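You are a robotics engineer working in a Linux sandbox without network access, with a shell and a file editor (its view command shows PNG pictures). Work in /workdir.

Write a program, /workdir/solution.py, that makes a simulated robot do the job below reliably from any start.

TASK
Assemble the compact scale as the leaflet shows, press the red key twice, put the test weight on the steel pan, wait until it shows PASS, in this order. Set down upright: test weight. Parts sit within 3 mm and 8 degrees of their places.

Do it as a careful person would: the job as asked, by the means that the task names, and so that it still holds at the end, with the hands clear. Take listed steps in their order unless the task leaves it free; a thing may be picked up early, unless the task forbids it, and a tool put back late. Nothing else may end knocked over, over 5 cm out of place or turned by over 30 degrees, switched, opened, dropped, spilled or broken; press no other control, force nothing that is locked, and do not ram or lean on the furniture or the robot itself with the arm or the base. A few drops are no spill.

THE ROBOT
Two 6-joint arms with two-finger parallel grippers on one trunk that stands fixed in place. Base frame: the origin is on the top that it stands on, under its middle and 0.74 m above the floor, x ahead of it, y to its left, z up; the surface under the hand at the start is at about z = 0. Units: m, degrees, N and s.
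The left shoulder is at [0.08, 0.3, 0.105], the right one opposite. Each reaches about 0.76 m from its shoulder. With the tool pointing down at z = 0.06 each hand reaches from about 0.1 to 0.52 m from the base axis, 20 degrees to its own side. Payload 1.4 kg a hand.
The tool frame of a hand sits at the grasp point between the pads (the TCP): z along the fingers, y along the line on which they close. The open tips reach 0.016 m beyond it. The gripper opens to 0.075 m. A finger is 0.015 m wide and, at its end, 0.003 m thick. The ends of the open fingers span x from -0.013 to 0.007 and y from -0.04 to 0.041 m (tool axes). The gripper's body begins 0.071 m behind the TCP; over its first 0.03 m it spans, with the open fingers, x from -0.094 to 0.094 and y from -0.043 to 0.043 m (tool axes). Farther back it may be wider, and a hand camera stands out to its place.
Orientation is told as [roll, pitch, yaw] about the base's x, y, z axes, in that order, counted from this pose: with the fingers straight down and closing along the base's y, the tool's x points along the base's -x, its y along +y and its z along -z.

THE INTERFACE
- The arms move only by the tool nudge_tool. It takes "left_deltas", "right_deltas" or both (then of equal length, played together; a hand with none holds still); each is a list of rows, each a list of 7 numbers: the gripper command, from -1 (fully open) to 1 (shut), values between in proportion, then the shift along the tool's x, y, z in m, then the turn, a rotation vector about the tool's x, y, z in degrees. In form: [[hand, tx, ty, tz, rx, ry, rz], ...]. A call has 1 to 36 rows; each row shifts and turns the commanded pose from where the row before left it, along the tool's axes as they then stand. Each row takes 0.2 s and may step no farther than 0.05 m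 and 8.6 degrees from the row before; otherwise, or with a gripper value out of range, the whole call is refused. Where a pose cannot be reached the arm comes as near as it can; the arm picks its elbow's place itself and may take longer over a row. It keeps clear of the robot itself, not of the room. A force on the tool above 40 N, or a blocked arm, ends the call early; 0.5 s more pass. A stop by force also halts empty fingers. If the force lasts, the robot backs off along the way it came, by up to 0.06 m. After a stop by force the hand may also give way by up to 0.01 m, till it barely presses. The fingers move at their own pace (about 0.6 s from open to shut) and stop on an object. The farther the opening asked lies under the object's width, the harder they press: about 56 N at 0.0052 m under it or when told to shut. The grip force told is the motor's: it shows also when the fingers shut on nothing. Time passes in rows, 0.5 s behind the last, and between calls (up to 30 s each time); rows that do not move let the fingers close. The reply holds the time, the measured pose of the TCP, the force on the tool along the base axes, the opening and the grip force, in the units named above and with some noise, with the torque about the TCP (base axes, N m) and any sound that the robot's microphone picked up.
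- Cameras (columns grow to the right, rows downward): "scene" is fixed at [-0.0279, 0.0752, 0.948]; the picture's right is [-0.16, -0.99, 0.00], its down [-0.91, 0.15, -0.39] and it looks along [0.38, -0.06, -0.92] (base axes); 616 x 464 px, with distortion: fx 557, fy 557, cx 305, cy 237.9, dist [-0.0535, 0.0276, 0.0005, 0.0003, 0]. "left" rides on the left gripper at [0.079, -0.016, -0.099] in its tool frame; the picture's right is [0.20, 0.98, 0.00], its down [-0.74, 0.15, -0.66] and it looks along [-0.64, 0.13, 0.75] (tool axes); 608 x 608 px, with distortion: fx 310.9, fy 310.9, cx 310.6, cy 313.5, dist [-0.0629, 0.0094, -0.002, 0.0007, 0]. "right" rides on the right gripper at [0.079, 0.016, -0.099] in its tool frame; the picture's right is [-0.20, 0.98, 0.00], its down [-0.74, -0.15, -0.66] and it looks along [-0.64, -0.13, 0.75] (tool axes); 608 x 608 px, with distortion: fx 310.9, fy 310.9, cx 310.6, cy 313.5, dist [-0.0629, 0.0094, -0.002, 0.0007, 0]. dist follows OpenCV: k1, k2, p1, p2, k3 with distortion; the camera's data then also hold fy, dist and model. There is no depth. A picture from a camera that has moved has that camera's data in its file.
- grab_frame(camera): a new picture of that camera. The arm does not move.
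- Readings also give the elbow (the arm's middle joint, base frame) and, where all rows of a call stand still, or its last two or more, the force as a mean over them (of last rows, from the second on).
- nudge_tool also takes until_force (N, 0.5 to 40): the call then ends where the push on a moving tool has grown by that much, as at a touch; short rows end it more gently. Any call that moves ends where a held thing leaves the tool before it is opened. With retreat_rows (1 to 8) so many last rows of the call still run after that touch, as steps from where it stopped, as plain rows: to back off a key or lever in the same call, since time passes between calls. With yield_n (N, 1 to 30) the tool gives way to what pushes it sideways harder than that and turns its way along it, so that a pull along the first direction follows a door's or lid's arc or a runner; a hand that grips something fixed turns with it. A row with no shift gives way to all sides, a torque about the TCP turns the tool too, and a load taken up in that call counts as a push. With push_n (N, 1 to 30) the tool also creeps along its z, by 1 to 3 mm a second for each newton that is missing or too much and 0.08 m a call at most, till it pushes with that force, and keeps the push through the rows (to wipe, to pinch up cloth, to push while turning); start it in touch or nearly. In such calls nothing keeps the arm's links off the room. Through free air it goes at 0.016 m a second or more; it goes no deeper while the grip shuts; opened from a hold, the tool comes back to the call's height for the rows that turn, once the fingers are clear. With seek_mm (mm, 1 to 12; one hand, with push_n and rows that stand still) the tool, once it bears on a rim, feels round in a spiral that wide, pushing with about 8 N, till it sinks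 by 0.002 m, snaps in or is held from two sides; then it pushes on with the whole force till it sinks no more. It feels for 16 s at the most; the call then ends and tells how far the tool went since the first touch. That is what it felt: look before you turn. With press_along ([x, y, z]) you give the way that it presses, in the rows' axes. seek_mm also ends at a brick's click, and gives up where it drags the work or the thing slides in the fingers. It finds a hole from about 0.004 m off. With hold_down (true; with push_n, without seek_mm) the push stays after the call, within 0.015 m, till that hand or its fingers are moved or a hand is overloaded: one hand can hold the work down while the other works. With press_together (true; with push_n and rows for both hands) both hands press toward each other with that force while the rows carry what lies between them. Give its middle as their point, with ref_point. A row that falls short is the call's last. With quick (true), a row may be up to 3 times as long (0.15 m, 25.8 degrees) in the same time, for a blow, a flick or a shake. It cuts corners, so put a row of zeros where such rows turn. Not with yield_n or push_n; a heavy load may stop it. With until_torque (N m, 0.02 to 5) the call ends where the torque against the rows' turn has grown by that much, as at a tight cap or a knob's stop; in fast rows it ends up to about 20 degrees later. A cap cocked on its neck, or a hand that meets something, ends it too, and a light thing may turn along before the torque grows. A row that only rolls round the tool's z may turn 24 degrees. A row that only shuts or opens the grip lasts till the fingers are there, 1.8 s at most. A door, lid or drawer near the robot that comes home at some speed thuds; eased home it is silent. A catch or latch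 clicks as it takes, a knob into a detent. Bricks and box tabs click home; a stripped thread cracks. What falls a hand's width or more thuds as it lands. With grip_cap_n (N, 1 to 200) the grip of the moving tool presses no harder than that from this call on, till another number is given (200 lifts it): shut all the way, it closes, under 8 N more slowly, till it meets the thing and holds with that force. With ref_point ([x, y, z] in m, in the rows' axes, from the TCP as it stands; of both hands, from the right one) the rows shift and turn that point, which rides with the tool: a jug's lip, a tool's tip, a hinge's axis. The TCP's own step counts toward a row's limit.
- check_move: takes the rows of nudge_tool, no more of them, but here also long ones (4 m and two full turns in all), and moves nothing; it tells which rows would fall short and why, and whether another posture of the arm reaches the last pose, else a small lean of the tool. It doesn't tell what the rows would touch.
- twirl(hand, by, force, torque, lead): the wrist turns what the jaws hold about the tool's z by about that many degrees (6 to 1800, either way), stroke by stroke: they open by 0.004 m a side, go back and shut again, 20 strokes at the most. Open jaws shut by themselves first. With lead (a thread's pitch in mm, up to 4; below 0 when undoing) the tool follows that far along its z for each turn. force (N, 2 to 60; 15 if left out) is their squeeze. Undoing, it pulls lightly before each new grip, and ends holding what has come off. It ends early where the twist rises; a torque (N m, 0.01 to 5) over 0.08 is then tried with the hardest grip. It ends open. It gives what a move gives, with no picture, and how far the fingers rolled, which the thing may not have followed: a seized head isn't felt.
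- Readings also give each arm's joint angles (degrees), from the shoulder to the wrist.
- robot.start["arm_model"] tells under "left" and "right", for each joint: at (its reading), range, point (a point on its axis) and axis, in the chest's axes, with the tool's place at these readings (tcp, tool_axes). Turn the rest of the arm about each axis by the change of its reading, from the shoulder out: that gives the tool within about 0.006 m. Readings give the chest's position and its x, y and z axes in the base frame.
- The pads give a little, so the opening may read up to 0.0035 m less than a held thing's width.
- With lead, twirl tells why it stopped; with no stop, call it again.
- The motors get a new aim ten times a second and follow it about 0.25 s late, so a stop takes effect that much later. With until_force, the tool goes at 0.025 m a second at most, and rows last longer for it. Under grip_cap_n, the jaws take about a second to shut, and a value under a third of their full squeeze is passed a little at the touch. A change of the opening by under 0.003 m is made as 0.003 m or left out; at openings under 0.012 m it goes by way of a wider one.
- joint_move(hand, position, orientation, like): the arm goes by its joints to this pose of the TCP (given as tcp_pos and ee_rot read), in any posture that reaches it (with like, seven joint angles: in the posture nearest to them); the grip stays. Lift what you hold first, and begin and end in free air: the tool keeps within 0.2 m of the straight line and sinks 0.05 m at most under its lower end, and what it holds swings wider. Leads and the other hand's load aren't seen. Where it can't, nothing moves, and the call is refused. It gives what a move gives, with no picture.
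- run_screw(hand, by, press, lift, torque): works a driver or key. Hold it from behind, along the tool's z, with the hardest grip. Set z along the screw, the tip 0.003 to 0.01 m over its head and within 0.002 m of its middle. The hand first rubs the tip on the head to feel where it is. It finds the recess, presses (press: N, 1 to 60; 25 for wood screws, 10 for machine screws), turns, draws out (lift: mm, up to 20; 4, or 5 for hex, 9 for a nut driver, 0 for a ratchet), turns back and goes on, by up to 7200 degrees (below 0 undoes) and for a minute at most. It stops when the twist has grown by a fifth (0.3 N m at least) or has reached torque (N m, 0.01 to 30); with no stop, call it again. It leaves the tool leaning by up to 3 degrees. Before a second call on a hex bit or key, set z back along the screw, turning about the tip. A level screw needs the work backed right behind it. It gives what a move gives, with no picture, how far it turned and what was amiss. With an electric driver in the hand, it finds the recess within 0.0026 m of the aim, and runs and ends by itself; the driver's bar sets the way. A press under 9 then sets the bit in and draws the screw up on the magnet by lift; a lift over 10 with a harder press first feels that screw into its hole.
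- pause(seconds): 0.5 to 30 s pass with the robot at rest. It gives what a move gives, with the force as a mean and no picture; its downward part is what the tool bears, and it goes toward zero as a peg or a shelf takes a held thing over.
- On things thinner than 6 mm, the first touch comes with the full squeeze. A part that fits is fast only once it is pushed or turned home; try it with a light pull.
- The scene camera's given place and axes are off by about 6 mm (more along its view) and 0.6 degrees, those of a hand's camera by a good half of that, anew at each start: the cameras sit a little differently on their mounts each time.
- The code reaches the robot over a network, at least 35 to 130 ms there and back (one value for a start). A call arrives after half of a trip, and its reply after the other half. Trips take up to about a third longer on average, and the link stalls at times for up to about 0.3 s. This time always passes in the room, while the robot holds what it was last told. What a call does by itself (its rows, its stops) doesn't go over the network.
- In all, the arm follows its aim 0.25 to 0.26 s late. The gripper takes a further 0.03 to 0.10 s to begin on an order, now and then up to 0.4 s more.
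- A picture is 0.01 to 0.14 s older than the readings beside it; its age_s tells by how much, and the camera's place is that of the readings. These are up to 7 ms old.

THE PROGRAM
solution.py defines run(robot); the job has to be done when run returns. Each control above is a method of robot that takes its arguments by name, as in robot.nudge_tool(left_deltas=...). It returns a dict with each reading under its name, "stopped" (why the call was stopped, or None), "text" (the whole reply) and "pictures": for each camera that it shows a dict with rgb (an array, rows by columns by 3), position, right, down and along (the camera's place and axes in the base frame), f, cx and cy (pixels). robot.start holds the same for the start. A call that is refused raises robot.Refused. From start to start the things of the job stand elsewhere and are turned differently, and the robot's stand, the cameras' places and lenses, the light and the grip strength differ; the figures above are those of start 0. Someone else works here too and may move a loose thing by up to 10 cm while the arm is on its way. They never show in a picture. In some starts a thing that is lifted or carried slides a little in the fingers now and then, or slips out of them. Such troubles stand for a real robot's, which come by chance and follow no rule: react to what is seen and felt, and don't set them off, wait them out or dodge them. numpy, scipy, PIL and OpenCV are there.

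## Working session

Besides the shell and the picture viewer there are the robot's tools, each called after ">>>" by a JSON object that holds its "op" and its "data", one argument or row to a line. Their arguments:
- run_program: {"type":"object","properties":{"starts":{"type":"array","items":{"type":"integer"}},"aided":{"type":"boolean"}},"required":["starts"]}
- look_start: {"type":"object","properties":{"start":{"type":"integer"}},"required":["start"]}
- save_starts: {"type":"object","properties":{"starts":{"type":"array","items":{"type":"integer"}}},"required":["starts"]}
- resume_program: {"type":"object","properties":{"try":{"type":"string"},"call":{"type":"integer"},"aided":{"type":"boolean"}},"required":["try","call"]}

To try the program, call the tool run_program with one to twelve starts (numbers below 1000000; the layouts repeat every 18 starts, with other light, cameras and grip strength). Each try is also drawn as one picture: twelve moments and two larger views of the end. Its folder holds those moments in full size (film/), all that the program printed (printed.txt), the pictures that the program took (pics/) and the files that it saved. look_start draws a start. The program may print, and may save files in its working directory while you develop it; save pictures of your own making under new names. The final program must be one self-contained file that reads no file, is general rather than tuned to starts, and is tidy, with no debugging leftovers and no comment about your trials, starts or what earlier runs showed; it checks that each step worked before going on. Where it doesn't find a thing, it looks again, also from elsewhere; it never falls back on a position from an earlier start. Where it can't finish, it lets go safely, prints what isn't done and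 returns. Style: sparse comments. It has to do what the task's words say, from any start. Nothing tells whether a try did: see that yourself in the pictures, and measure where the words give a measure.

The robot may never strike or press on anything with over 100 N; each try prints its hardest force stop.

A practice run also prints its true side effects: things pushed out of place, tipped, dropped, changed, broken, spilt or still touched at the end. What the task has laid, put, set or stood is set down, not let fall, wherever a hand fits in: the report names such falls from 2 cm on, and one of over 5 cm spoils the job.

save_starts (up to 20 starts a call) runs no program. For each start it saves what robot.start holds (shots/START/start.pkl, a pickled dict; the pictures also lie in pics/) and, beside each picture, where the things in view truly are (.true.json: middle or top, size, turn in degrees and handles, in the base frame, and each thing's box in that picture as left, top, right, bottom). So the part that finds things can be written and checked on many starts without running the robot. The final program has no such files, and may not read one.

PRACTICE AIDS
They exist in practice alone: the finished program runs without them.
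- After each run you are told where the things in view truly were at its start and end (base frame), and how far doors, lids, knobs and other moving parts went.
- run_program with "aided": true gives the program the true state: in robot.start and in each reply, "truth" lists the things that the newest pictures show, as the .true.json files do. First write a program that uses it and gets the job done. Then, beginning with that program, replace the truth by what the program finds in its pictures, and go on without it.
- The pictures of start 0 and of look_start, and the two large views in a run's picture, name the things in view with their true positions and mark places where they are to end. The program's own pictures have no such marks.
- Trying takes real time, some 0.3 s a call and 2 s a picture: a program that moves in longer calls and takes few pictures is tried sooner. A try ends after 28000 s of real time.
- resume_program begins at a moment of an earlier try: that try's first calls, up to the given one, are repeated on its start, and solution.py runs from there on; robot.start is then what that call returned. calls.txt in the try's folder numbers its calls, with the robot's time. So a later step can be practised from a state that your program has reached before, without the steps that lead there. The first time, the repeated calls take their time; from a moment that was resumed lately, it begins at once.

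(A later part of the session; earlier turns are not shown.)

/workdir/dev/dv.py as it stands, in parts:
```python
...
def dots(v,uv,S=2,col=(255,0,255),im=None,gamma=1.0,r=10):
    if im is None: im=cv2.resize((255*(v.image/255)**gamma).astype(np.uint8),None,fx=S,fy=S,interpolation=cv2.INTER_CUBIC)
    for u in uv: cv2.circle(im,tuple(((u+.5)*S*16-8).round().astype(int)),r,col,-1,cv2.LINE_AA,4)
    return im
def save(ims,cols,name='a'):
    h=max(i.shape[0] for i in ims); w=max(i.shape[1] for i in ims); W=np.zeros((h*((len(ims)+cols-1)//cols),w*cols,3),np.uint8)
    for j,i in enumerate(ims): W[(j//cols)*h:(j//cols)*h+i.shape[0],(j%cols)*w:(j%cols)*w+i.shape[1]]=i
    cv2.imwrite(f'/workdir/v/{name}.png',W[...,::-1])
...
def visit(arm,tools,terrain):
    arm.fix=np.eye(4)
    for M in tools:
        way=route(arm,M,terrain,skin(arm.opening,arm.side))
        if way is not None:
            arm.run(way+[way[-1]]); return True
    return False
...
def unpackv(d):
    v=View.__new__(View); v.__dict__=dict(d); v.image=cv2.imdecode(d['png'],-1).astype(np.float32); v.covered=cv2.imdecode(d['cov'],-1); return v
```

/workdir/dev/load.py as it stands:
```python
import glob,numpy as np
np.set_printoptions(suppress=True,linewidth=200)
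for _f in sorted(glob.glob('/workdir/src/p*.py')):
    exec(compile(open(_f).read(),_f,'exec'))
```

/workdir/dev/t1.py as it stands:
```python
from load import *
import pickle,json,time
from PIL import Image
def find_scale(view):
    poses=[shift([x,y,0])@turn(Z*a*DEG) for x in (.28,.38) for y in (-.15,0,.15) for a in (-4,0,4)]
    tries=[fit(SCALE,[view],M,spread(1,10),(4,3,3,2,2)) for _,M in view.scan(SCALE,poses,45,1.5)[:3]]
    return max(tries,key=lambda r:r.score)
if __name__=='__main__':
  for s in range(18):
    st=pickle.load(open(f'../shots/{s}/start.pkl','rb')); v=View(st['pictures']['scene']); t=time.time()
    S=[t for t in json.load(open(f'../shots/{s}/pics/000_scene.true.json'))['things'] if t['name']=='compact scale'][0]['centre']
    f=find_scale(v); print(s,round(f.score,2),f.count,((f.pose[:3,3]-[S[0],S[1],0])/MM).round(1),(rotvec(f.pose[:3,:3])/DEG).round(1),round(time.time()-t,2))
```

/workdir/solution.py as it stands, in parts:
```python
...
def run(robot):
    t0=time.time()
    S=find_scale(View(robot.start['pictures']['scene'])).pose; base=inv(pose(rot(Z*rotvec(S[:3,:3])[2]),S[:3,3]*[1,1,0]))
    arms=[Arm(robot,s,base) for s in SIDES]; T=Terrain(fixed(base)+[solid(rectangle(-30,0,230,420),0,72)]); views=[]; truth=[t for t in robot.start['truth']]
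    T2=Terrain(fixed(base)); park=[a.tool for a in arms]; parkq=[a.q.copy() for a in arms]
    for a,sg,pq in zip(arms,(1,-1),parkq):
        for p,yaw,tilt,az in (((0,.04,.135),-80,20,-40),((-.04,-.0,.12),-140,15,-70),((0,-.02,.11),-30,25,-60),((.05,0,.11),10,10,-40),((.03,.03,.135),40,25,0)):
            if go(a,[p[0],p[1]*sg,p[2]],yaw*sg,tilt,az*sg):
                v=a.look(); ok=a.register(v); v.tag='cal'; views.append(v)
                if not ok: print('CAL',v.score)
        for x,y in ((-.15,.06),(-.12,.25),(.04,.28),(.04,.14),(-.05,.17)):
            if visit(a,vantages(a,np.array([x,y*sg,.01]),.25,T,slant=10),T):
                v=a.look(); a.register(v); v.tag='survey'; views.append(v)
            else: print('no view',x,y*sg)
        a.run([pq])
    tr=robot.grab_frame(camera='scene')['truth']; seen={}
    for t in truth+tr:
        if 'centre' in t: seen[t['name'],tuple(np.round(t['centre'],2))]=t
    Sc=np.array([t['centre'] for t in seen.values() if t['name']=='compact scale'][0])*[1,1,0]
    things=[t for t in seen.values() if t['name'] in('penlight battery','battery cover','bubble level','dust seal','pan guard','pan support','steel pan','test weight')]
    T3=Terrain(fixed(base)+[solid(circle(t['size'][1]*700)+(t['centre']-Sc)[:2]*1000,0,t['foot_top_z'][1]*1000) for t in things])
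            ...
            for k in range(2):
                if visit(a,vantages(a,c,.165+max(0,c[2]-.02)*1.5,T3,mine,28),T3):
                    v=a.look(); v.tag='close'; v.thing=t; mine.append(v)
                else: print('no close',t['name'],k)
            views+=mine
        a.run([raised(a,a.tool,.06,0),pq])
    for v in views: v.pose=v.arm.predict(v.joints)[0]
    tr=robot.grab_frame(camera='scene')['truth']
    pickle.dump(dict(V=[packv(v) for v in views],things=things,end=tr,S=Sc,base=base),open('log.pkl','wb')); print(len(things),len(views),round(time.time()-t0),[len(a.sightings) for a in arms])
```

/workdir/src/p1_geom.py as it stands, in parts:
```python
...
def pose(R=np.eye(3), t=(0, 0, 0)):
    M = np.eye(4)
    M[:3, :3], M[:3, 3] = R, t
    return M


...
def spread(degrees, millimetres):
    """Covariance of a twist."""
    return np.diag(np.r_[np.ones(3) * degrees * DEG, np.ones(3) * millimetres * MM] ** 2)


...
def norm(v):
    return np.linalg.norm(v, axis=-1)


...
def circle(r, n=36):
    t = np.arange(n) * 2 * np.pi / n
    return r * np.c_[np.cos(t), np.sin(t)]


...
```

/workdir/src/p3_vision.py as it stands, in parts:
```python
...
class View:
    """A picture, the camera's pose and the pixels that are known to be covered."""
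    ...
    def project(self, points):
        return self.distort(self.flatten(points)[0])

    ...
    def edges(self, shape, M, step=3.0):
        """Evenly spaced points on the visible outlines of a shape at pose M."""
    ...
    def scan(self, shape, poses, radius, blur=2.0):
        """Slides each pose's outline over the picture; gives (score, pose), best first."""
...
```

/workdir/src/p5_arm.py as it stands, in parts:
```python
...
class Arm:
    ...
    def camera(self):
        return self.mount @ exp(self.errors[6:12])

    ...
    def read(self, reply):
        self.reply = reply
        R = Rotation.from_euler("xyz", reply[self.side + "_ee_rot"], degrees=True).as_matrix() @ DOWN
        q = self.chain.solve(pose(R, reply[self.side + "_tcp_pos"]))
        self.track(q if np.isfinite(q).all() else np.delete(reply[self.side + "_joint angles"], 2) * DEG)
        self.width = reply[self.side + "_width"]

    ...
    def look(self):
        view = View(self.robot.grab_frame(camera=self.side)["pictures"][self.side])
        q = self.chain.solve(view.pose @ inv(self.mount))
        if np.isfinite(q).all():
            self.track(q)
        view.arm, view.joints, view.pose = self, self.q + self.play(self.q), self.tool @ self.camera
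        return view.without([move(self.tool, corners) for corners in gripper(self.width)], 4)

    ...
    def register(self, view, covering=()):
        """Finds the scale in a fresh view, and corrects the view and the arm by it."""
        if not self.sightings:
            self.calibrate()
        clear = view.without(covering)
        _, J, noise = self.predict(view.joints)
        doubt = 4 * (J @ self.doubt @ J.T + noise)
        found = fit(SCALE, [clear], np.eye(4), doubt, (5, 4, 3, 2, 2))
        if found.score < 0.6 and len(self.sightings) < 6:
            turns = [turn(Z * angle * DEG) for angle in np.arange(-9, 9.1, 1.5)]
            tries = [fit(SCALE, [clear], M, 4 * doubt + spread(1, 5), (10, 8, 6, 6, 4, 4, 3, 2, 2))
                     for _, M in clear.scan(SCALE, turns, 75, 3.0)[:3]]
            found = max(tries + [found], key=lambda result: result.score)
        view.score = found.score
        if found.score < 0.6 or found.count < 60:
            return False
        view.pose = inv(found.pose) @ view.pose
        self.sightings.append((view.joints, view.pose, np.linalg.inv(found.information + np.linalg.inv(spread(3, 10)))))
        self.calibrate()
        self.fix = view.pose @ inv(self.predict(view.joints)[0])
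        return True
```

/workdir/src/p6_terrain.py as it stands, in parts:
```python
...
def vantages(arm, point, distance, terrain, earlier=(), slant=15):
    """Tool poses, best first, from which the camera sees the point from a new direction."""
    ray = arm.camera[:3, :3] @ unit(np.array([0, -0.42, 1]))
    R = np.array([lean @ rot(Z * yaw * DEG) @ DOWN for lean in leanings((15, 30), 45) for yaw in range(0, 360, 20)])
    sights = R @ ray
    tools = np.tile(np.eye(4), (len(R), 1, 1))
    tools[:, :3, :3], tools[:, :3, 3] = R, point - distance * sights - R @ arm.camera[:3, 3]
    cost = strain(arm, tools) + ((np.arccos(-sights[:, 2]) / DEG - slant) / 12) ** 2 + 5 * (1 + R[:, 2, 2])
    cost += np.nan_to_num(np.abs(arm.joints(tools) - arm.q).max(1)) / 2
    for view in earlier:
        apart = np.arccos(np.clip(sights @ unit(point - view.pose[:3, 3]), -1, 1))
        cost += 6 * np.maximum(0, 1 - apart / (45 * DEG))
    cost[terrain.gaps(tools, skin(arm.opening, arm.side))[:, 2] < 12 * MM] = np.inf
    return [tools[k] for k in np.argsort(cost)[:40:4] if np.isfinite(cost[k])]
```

```bash
cd /workdir/dev; cat > g4.py <<'E'
from dv import *
import json,glob
D=pickle.load(open('../runs/009_start5/log.pkl','rb')); V=[unpackv(d) for d in D['V']]
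fs=sorted(glob.glob('../runs/009_start5/pics/*_left.json'))[1:]
ims=[]
for v,f in list(zip(V,fs))[:6]:
    im=dots(v,v.edges(SCALE,np.eye(4)).pixels,1)
    j=json.load(open(f)); j['rgb']=v.image; w=View(j); w.pose=D['base']@w.pose
    im=dots(v,w.edges(SCALE,np.eye(4)).pixels,1,(0,255,255),im); ims.append(im[:480]); print((log(v.pose@inv(w.pose))/([DEG]*3+[MM]*3)).round(1))
save(ims,3)
E
python g4.py
```

```text
[ -2.7  -2.4  -2.3  -5.8 -35.9   9.9]
[ -3.1  -1.8  -2.1  -7.3 -38.    9.4]
[ -2.5  -3.   -2.1  -3.  -32.7   8.1]
[ -2.3  -3.   -2.2  -2.3 -30.8   4.6]
[ -2.   -2.5  -2.   -4.3 -30.8   9. ]
[ -2.6  -3.1  -2.1  -5.3 -37.   18.7]
```

View /workdir/v/a.png

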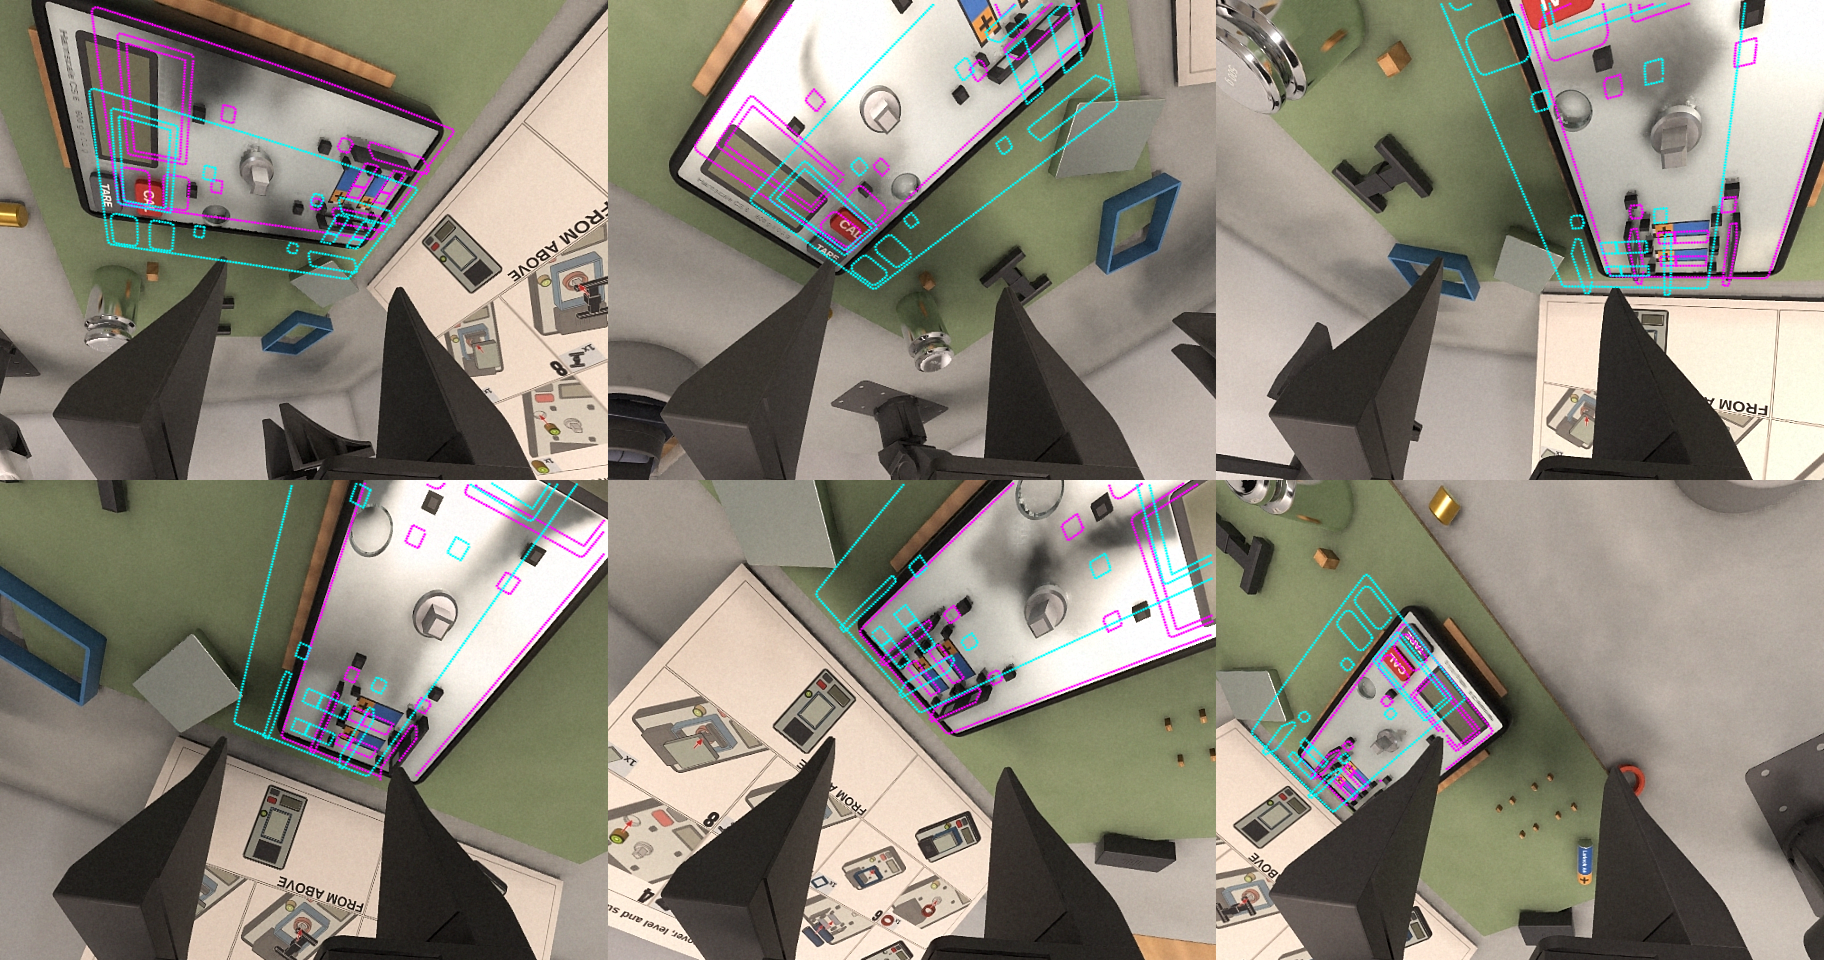

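```bash
cd /workdir/src; python - <<'E'
s=open('p5_arm.py').read()
a=s.index('        found = fit(SCALE, [clear], np.eye(4), doubt, (5'); b=s.index('        view.pose = inv(found.pose)')
s=s[:a]+'''        found = fit(SCALE, [clear], np.eye(4), doubt, (5, 4, 3, 2, 2))
        if found.score < 0.75 and len(self.sightings) < 5:
            guesses = np.random.default_rng(0).multivariate_normal(np.zeros(6), doubt / 3, 100)
            tries = [fit(SCALE, [clear], M, doubt + spread(1, 5), (12, 10, 8, 6, 6, 4, 4, 3, 2, 2))
                     for _, M in clear.scan(SCALE, map(exp, guesses), 45, 3.0)[:4]]
            found = max(tries + [found], key=lambda result: result.score)
        view.score = found.score
        if found.score < (0.75 if len(self.sightings) < 5 else 0.6) or found.count < 60:
            return False
'''+s[b:]
open('p5_arm.py','w').write(s)
s=open('p6_terrain.py').read()
s=s.replace('''        cost += 6 * np.maximum(0, 1 - apart / (45 * DEG))
''','''        turned = np.arccos(np.clip(R @ arm.camera[:3, 0] @ view.pose[:3, 0], -1, 1))
        cost += 6 * np.maximum(0, 1 - apart / (45 * DEG)) + 2 * np.maximum(0, 1 - turned / (60 * DEG))
''')
open('p6_terrain.py','w').write(s)
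s=open('../solution.py').read()
a=s.index('        for p,yaw,tilt,az in'); b=s.index('        for x,y in ((')
s=s[:a]+'''        mine=[]
        for x,d in ((0,.26),(-.02,.21),(.02,.2),(-.03,.19),(0,.19)):
            if visit(a,vantages(a,np.array([x,0,.03]),d,T,mine,20),T):
                v=a.look(); ok=a.register(v); v.tag='cal'; views.append(v); mine.append(v)
                if not ok: print('CAL',v.score)
            else: print('no cal view')
'''+s[b:]
s=s.replace("v=a.look(); a.register(v); v.tag='survey'; views.append(v)","v=a.look(); b4=v.pose; ok=a.register(v); v.tag='survey'; views.append(v); inn.append(round(norm(b4[:3,3]-v.pose[:3,3])/MM,1) if ok else -1)").replace("t0=time.time()","t0=time.time(); inn=[]").replace("for a in arms])\n","for a in arms],*inn)\n")
open('../solution.py','w').write(s)
E
tail -3 ../solution.py
```

```text
    for v in views: v.pose=v.arm.predict(v.joints)[0]
    tr=robot.grab_frame(camera='scene')['truth']
    pickle.dump(dict(V=[packv(v) for v in views],things=things,end=tr,S=Sc,base=base),open('log.pkl','wb')); print(len(things),len(views),round(time.time()-t0),[len(a.sightings) for a in arms],*inn)
```

>>> {"op": "run_program", "data": {
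  "starts": [5,6,4,11,14,15],
  "aided": true
}}

```text
start 5: the program ran to its end; ended at 167 s after 121 calls; force stops 0; side effects: none; picture: runs/010_start5/film.png
truly, at the start (base frame, m): dust seal middle [0.174, 0.154, 0.01], turned -118.0 degrees; steel pan middle [0.42, -0.124, 0.014], turned 51.0 degrees; pan guard middle [0.424, -0.235, 0.018], turned 162.0 degrees; penlight battery middle [0.246, 0.311, 0.007], turned -48.0 degrees; penlight battery middle [0.251, 0.208, 0.016], turned 55.0 degrees; battery cover middle [0.351, 0.277, 0.015], turned -29.0 degrees; bubble level middle [0.164, -0.082, 0.008], turned -88.0 degrees; pan support middle [0.31, -0.196, 0.016], turned 5.0 degrees; red key middle [0.255, -0.032, 0.031], slid to -0.0 (shut 0.0, open 0.002); test weight middle [0.223, -0.145, 0.042], turned -74.0 degrees; steel pan top [0.42, -0.124, 0.019], turned 51.0 degrees; compact scale middle [0.318, 0.002, 0.03], turned -90.0 degrees; leaflet middle [0.581, 0.071, 0.133], turned -91.0 degrees; scale job board middle [0.318, 0.002, 0.012], turned -90.0 degrees; grey key middle [0.232, -0.032, 0.031], slid to -0.0 (shut 0.0, open 0.002)
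truly, at the end (base frame, m): dust seal middle [0.174, 0.154, 0.01], turned -118.0 degrees; steel pan middle [0.42, -0.124, 0.014], turned 51.0 degrees; pan guard middle [0.424, -0.235, 0.018], turned 162.0 degrees; penlight battery middle [0.246, 0.311, 0.007], turned -48.0 degrees; penlight battery middle [0.251, 0.208, 0.016], turned 55.0 degrees; battery cover middle [0.329, 0.343, 0.009], turned -26.0 degrees; bubble level middle [0.164, -0.082, 0.008], turned -88.0 degrees; pan support middle [0.31, -0.196, 0.016], turned 5.0 degrees; red key middle [0.255, -0.032, 0.031], slid to -0.0 (shut 0.0, open 0.002); test weight middle [0.223, -0.145, 0.042], turned -74.0 degrees; steel pan top [0.42, -0.124, 0.019], turned 51.0 degrees; compact scale middle [0.318, 0.002, 0.03], turned -90.0 degrees; leaflet middle [0.581, 0.071, 0.133], turned -91.0 degrees; scale job board middle [0.318, 0.002, 0.012], turned -90.0 degrees; grey key middle [0.232, -0.032, 0.031], slid to -0.0 (shut 0.0, open 0.002)
truly, parts that move: red key slides from 0 (shut) to 2 (open) mm: -0 at the start, -0 to -0 on the way, -0 at the end; grey key slides from 0 (shut) to 2 (open) mm: -0 at the start, -0 to -0 on the way, -0 at the end
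9 38 139 [7, 10] 2.6 -1 -1 0.7 -1 1.3 1.1 1.9 0.7 1.5

start 6: the program ran to its end; ended at 165 s after 132 calls; force stops 0; side effects: none; picture: runs/010_start6/film.png
truly, at the start (base frame, m): dust seal middle [0.287, -0.088, 0.014], turned 73.0 degrees; steel pan middle [0.402, -0.116, 0.014], turned -18.0 degrees; pan guard middle [0.389, -0.236, 0.018], turned -16.0 degrees; penlight battery middle [0.172, 0.057, 0.013], turned -6.0 degrees; penlight battery middle [0.25, 0.184, 0.016], turned -166.0 degrees; battery cover middle [0.436, 0.15, 0.018], turned -105.0 degrees; bubble level middle [0.169, 0.097, 0.008], turned -88.0 degrees; pan support middle [0.17, -0.24, 0.009], turned 46.0 degrees; red key middle [0.255, -0.032, 0.031], slid to -0.0 (shut 0.0, open 0.002); test weight middle [0.281, -0.175, 0.042], turned 73.0 degrees; steel pan top [0.402, -0.116, 0.019], turned -18.0 degrees; compact scale middle [0.318, 0.002, 0.03], turned -90.0 degrees; grey key middle [0.232, -0.032, 0.031], slid to -0.0 (shut 0.0, open 0.002); scale job board middle [0.318, 0.002, 0.012], turned -90.0 degrees; leaflet middle [0.578, 0.002, 0.133], turned -90.0 degrees
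truly, at the end (base frame, m): dust seal middle [0.287, -0.088, 0.014], turned 73.0 degrees; steel pan middle [0.402, -0.116, 0.014], turned -18.0 degrees; pan guard middle [0.389, -0.236, 0.018], turned -16.0 degrees; penlight battery middle [0.172, 0.057, 0.013], turned -6.0 degrees; penlight battery middle [0.25, 0.184, 0.016], turned -166.0 degrees; battery cover middle [0.436, 0.15, 0.018], turned -105.0 degrees; bubble level middle [0.169, 0.097, 0.008], turned -88.0 degrees; pan support middle [0.17, -0.24, 0.009], turned 46.0 degrees; red key middle [0.255, -0.032, 0.031], slid to -0.0 (shut 0.0, open 0.002); test weight middle [0.281, -0.175, 0.042], turned 73.0 degrees; steel pan top [0.402, -0.116, 0.019], turned -18.0 degrees; compact scale middle [0.318, 0.002, 0.03], turned -90.0 degrees; grey key middle [0.232, -0.032, 0.031], slid to -0.0 (shut 0.0, open 0.002); scale job board middle [0.318, 0.002, 0.012], turned -90.0 degrees; leaflet middle [0.578, 0.002, 0.133], turned -90.0 degrees
truly, parts that move: red key slides from 0 (shut) to 2 (open) mm: -0 at the start, -0 to -0 on the way, -0 at the end; grey key slides from 0 (shut) to 2 (open) mm: -0 at the start, -0 to -0 on the way, -0 at the end
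9 38 131 [10, 7] 0.3 1.2 1.6 0.5 1.1 1.1 -1 -1 1.1 -1

start 4: the program ran to its end; ended at 173 s after 120 calls; force stops 0; side effects: none; picture: runs/010_start4/film.png
truly, at the start (base frame, m): dust seal middle [0.227, 0.156, 0.011], turned 101.0 degrees; steel pan middle [0.407, -0.107, 0.014], turned -77.0 degrees; pan guard middle [0.446, -0.267, 0.017], turned -32.0 degrees; penlight battery middle [0.244, 0.071, 0.016], turned -92.0 degrees; penlight battery middle [0.321, 0.239, 0.016], turned 128.0 degrees; battery cover middle [0.484, 0.187, 0.018], turned 70.0 degrees; bubble level middle [0.24, 0.212, 0.017], turned -161.0 degrees; pan support middle [0.312, -0.138, 0.016], turned 93.0 degrees; red key middle [0.305, -0.032, 0.031], slid to -0.0 (shut 0.0, open 0.002); test weight middle [0.286, -0.313, 0.019], turned 178.0 degrees; steel pan top [0.407, -0.107, 0.019], turned -77.0 degrees; compact scale middle [0.368, 0.002, 0.03], turned -90.0 degrees; grey key middle [0.282, -0.032, 0.031], slid to -0.0 (shut 0.0, open 0.002); scale job board middle [0.368, 0.002, 0.012], turned -90.0 degrees; leaflet middle [0.634, 0.046, 0.133], turned -90.0 degrees
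truly, at the end (base frame, m): dust seal middle [0.227, 0.156, 0.011], turned 101.0 degrees; steel pan middle [0.407, -0.107, 0.014], turned -77.0 degrees; pan guard middle [0.446, -0.267, 0.017], turned -32.0 degrees; penlight battery middle [0.244, 0.071, 0.016], turned -92.0 degrees; penlight battery middle [0.321, 0.239, 0.016], turned 128.0 degrees; battery cover middle [0.484, 0.187, 0.018], turned 70.0 degrees; bubble level middle [0.24, 0.212, 0.017], turned -161.0 degrees; pan support middle [0.312, -0.138, 0.016], turned 93.0 degrees; red key middle [0.305, -0.032, 0.031], slid to -0.0 (shut 0.0, open 0.002); test weight middle [0.286, -0.313, 0.019], turned 178.0 degrees; steel pan top [0.407, -0.107, 0.019], turned -77.0 degrees; compact scale middle [0.368, 0.002, 0.03], turned -90.0 degrees; grey key middle [0.282, -0.032, 0.031], slid to -0.0 (shut 0.0, open 0.002); scale job board middle [0.368, 0.002, 0.012], turned -90.0 degrees; leaflet middle [0.634, 0.046, 0.133], turned -90.0 degrees
truly, parts that move: red key slides from 0 (shut) to 2 (open) mm: -0 at the start, -0 to -0 on the way, -0 at the end; grey key slides from 0 (shut) to 2 (open) mm: -0 at the start, -0 to -0 on the way, -0 at the end
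9 38 141 [7, 7] 2.2 -1 -1 1.8 -1 0.4 -1 -1 1.8 -1

start 11: the program ran to its end; ended at 179 s after 121 calls; force stops 0; side effects: none; picture: runs/010_start11/film.png
truly, at the start (base frame, m): dust seal middle [0.242, 0.105, 0.014], turned 110.0 degrees; steel pan middle [0.449, -0.16, 0.014], turned -78.0 degrees; pan guard middle [0.38, -0.317, 0.016], turned 77.0 degrees; penlight battery middle [0.2, -0.091, 0.007], turned -99.0 degrees; penlight battery middle [0.31, 0.205, 0.016], turned 18.0 degrees; battery cover middle [0.478, 0.081, 0.018], turned -173.0 degrees; bubble level middle [0.38, 0.06, 0.017], turned -55.0 degrees; pan support middle [0.376, 0.159, 0.016], turned -172.0 degrees; red key middle [0.305, -0.082, 0.031], slid to -0.0 (shut 0.0, open 0.002); test weight middle [0.263, -0.301, 0.042], turned 76.0 degrees; steel pan top [0.449, -0.16, 0.019], turned -78.0 degrees; compact scale middle [0.368, -0.048, 0.03], turned -90.0 degrees; grey key middle [0.282, -0.082, 0.031], slid to -0.0 (shut 0.0, open 0.002); scale job board middle [0.368, -0.048, 0.012], turned -90.0 degrees; leaflet middle [0.628, -0.048, 0.133], turned -90.0 degrees; duster middle [0.618, 0.652, 0.021], its own corners [[0.557, 0.625, 0.001], [0.523, 0.701, 0.004], [0.632, 0.601, 0.042], [0.673, 0.568, 0.001]], 21% lying open
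truly, at the end (base frame, m): dust seal middle [0.242, 0.105, 0.014], turned 110.0 degrees; steel pan middle [0.449, -0.16, 0.014], turned -78.0 degrees; pan guard middle [0.38, -0.317, 0.016], turned 77.0 degrees; penlight battery middle [0.2, -0.091, 0.007], turned -99.0 degrees; penlight battery middle [0.31, 0.205, 0.016], turned 18.0 degrees; battery cover middle [0.478, 0.081, 0.018], turned -173.0 degrees; bubble level middle [0.38, 0.06, 0.017], turned -55.0 degrees; pan support middle [0.376, 0.159, 0.016], turned -172.0 degrees; red key middle [0.305, -0.082, 0.031], slid to -0.0 (shut 0.0, open 0.002); test weight middle [0.263, -0.301, 0.042], turned 76.0 degrees; steel pan top [0.449, -0.16, 0.019], turned -78.0 degrees; compact scale middle [0.368, -0.048, 0.03], turned -90.0 degrees; grey key middle [0.282, -0.082, 0.031], slid to -0.0 (shut 0.0, open 0.002); scale job board middle [0.368, -0.048, 0.012], turned -90.0 degrees; leaflet middle [0.628, -0.048, 0.133], turned -90.0 degrees; duster middle [0.618, 0.652, 0.021], its own corners [[0.557, 0.625, 0.001], [0.523, 0.701, 0.004], [0.632, 0.601, 0.042], [0.673, 0.568, 0.001]], 21% lying open
truly, parts that move: red key slides from 0 (shut) to 2 (open) mm: -0 at the start, -0 to -0 on the way, -0 at the end; grey key slides from 0 (shut) to 2 (open) mm: -0 at the start, -0 to -0 on the way, -0 at the end
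9 38 149 [7, 7] 1.3 -1 -1 1.1 -1 0.9 -1 -1 0.4 -1

start 14: the program ran to its end; ended at 167 s after 120 calls; force stops 0; side effects: none; picture: runs/010_start14/film.png
truly, at the start (base frame, m): dust seal middle [0.335, 0.021, 0.014], turned 56.0 degrees; steel pan middle [0.47, 0.027, 0.014], turned 6.0 degrees; pan guard middle [0.456, -0.336, 0.018], turned -10.0 degrees; penlight battery middle [0.308, -0.195, 0.016], turned 37.0 degrees; penlight battery middle [0.279, 0.16, 0.016], turned 110.0 degrees; battery cover middle [0.474, 0.133, 0.018], turned -112.0 degrees; bubble level middle [0.262, -0.206, 0.017], turned 88.0 degrees; pan support middle [0.322, -0.273, 0.016], turned -154.0 degrees; red key middle [0.305, -0.132, 0.031], slid to -0.0 (shut 0.0, open 0.002); test weight middle [0.239, -0.291, 0.042], turned -99.0 degrees; steel pan top [0.47, 0.027, 0.019], turned 6.0 degrees; compact scale middle [0.368, -0.098, 0.03], turned -90.0 degrees; grey key middle [0.282, -0.132, 0.031], slid to -0.0 (shut 0.0, open 0.002); scale job board middle [0.368, -0.098, 0.012], turned -90.0 degrees; leaflet middle [0.628, -0.098, 0.133], turned -90.0 degrees; duster middle [0.618, 0.602, 0.021], its own corners [[0.557, 0.575, 0.001], [0.523, 0.651, 0.004], [0.632, 0.551, 0.042], [0.673, 0.518, 0.001]], 21% lying open
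truly, at the end (base frame, m): dust seal middle [0.335, 0.021, 0.014], turned 56.0 degrees; steel pan middle [0.47, 0.027, 0.014], turned 6.0 degrees; pan guard middle [0.456, -0.336, 0.018], turned -10.0 degrees; penlight battery middle [0.308, -0.195, 0.016], turned 37.0 degrees; penlight battery middle [0.279, 0.16, 0.016], turned 110.0 degrees; battery cover middle [0.474, 0.133, 0.018], turned -112.0 degrees; bubble level middle [0.262, -0.206, 0.017], turned 88.0 degrees; pan support middle [0.322, -0.273, 0.016], turned -154.0 degrees; red key middle [0.305, -0.132, 0.031], slid to -0.0 (shut 0.0, open 0.002); test weight middle [0.239, -0.291, 0.042], turned -99.0 degrees; steel pan top [0.47, 0.027, 0.019], turned 6.0 degrees; compact scale middle [0.368, -0.098, 0.03], turned -90.0 degrees; grey key middle [0.282, -0.132, 0.031], slid to -0.0 (shut 0.0, open 0.002); scale job board middle [0.368, -0.098, 0.012], turned -90.0 degrees; leaflet middle [0.628, -0.098, 0.133], turned -90.0 degrees; duster middle [0.618, 0.602, 0.021], its own corners [[0.557, 0.575, 0.001], [0.523, 0.651, 0.004], [0.632, 0.551, 0.042], [0.673, 0.518, 0.001]], 21% lying open
truly, parts that move: red key slides from 0 (shut) to 2 (open) mm: -0 at the start, -0 to -0 on the way, -0 at the end; grey key slides from 0 (shut) to 2 (open) mm: -0 at the start, -0 to -0 on the way, -0 at the end
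9 38 129 [8, 10] 0.8 -1 -1 0.5 1.2 2.0 0.6 2.1 0.8 1.0

start 15: the program ran to its end; ended at 156 s after 120 calls; force stops 0; side effects: none; picture: runs/010_start15/film.png
truly, at the start (base frame, m): dust seal middle [0.238, 0.201, 0.014], turned -127.0 degrees; steel pan middle [0.389, -0.15, 0.014], turned 87.0 degrees; pan guard middle [0.415, -0.318, 0.016], turned -88.0 degrees; penlight battery middle [0.234, -0.046, 0.016], turned 69.0 degrees; penlight battery middle [0.236, 0.077, 0.016], turned 162.0 degrees; battery cover middle [0.445, 0.143, 0.018], turned -22.0 degrees; bubble level middle [0.361, 0.069, 0.017], turned -163.0 degrees; pan support middle [0.221, -0.263, 0.009], turned 179.0 degrees; red key middle [0.305, -0.082, 0.031], slid to -0.0 (shut 0.0, open 0.002); test weight middle [0.321, -0.222, 0.042], turned -50.0 degrees; steel pan top [0.389, -0.15, 0.019], turned 87.0 degrees; compact scale middle [0.368, -0.048, 0.03], turned -90.0 degrees; grey key middle [0.282, -0.082, 0.031], slid to -0.0 (shut 0.0, open 0.002); scale job board middle [0.368, -0.048, 0.012], turned -90.0 degrees; leaflet middle [0.618, -0.087, 0.133], turned -90.0 degrees; duster middle [0.618, 0.652, 0.021], its own corners [[0.557, 0.625, 0.001], [0.523, 0.701, 0.004], [0.632, 0.601, 0.042], [0.673, 0.568, 0.001]], 21% lying open
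truly, at the end (base frame, m): dust seal middle [0.238, 0.201, 0.014], turned -127.0 degrees; steel pan middle [0.389, -0.15, 0.014], turned 87.0 degrees; pan guard middle [0.415, -0.318, 0.016], turned -88.0 degrees; penlight battery middle [0.234, -0.046, 0.016], turned 69.0 degrees; penlight battery middle [0.236, 0.077, 0.016], turned 162.0 degrees; battery cover middle [0.445, 0.143, 0.018], turned -22.0 degrees; bubble level middle [0.361, 0.069, 0.017], turned -163.0 degrees; pan support middle [0.221, -0.263, 0.009], turned 179.0 degrees; red key middle [0.305, -0.082, 0.031], slid to -0.0 (shut 0.0, open 0.002); test weight middle [0.321, -0.222, 0.042], turned -50.0 degrees; steel pan top [0.389, -0.15, 0.019], turned 87.0 degrees; compact scale middle [0.368, -0.048, 0.03], turned -90.0 degrees; grey key middle [0.282, -0.082, 0.031], slid to -0.0 (shut 0.0, open 0.002); scale job board middle [0.368, -0.048, 0.012], turned -90.0 degrees; leaflet middle [0.618, -0.087, 0.133], turned -90.0 degrees; duster middle [0.618, 0.652, 0.021], its own corners [[0.557, 0.625, 0.001], [0.523, 0.701, 0.004], [0.632, 0.601, 0.042], [0.673, 0.568, 0.001]], 21% lying open
truly, parts that move: red key slides from 0 (shut) to 2 (open) mm: -0 at the start, -0 to -0 on the way, -0 at the end; grey key slides from 0 (shut) to 2 (open) mm: -0 at the start, -0 to -0 on the way, -0 at the end
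9 38 129 [6, 10] 1.0 -1 -1 -1 -1 0.8 0.7 0.3 1.0 1.5
```

```bash
cd /workdir/dev; cat >> dv.py <<'E'
import glob
def dataset(runs=('009_start0','010_start*')):
    for r in runs:
        for f in sorted(glob.glob(f'/workdir/runs/{r}/log.pkl')):
            D=pickle.load(open(f,'rb')); D['name']=f.split('/')[-2]; yield D
def crop(v,c,half,size=300,gamma=.8,uv=()):
    u=v.project(c); S=size/(2*half); U,W=np.meshgrid(np.arange(size)/S-half+u[0],np.arange(size)/S-half+u[1])
    im=cv2.remap(v.image,U.astype(np.float32),W.astype(np.float32),cv2.INTER_CUBIC); im=(255*(np.clip(im,0,255)/255)**gamma).astype(np.uint8)
    for p in uv: cv2.circle(im,tuple(((p-u+half)*S*16).round().astype(int)),12,(255,0,255),-1,cv2.LINE_AA,4)
    return im
E
cat > g5.py <<'E'
from dv import *
ims={}
for D in dataset():
    for d in D['V']:
        if d['tag']=='close':
            t=d['thing']; n=t['name']
            if (n=='test weight') or (n in('bubble level','dust seal') and t['tilt']>5) or (n=='steel pan' and D['name'][-1] in '045'):
                ims.setdefault(n,[]).append(crop(unpackv(d),t['centre']-D['S'],{'test weight':85,'bubble level':30,'dust seal':42,'steel pan':95}[n]))
W=ims['test weight']
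save(W[:2]+W[8:10]+W[2:4]+W[4:8]+W[10:12]+ims['bubble level'][:3]+ims['dust seal'][:3]+ims['steel pan'][:6],6)
E
python g5.py
```

```text
(no output)
```

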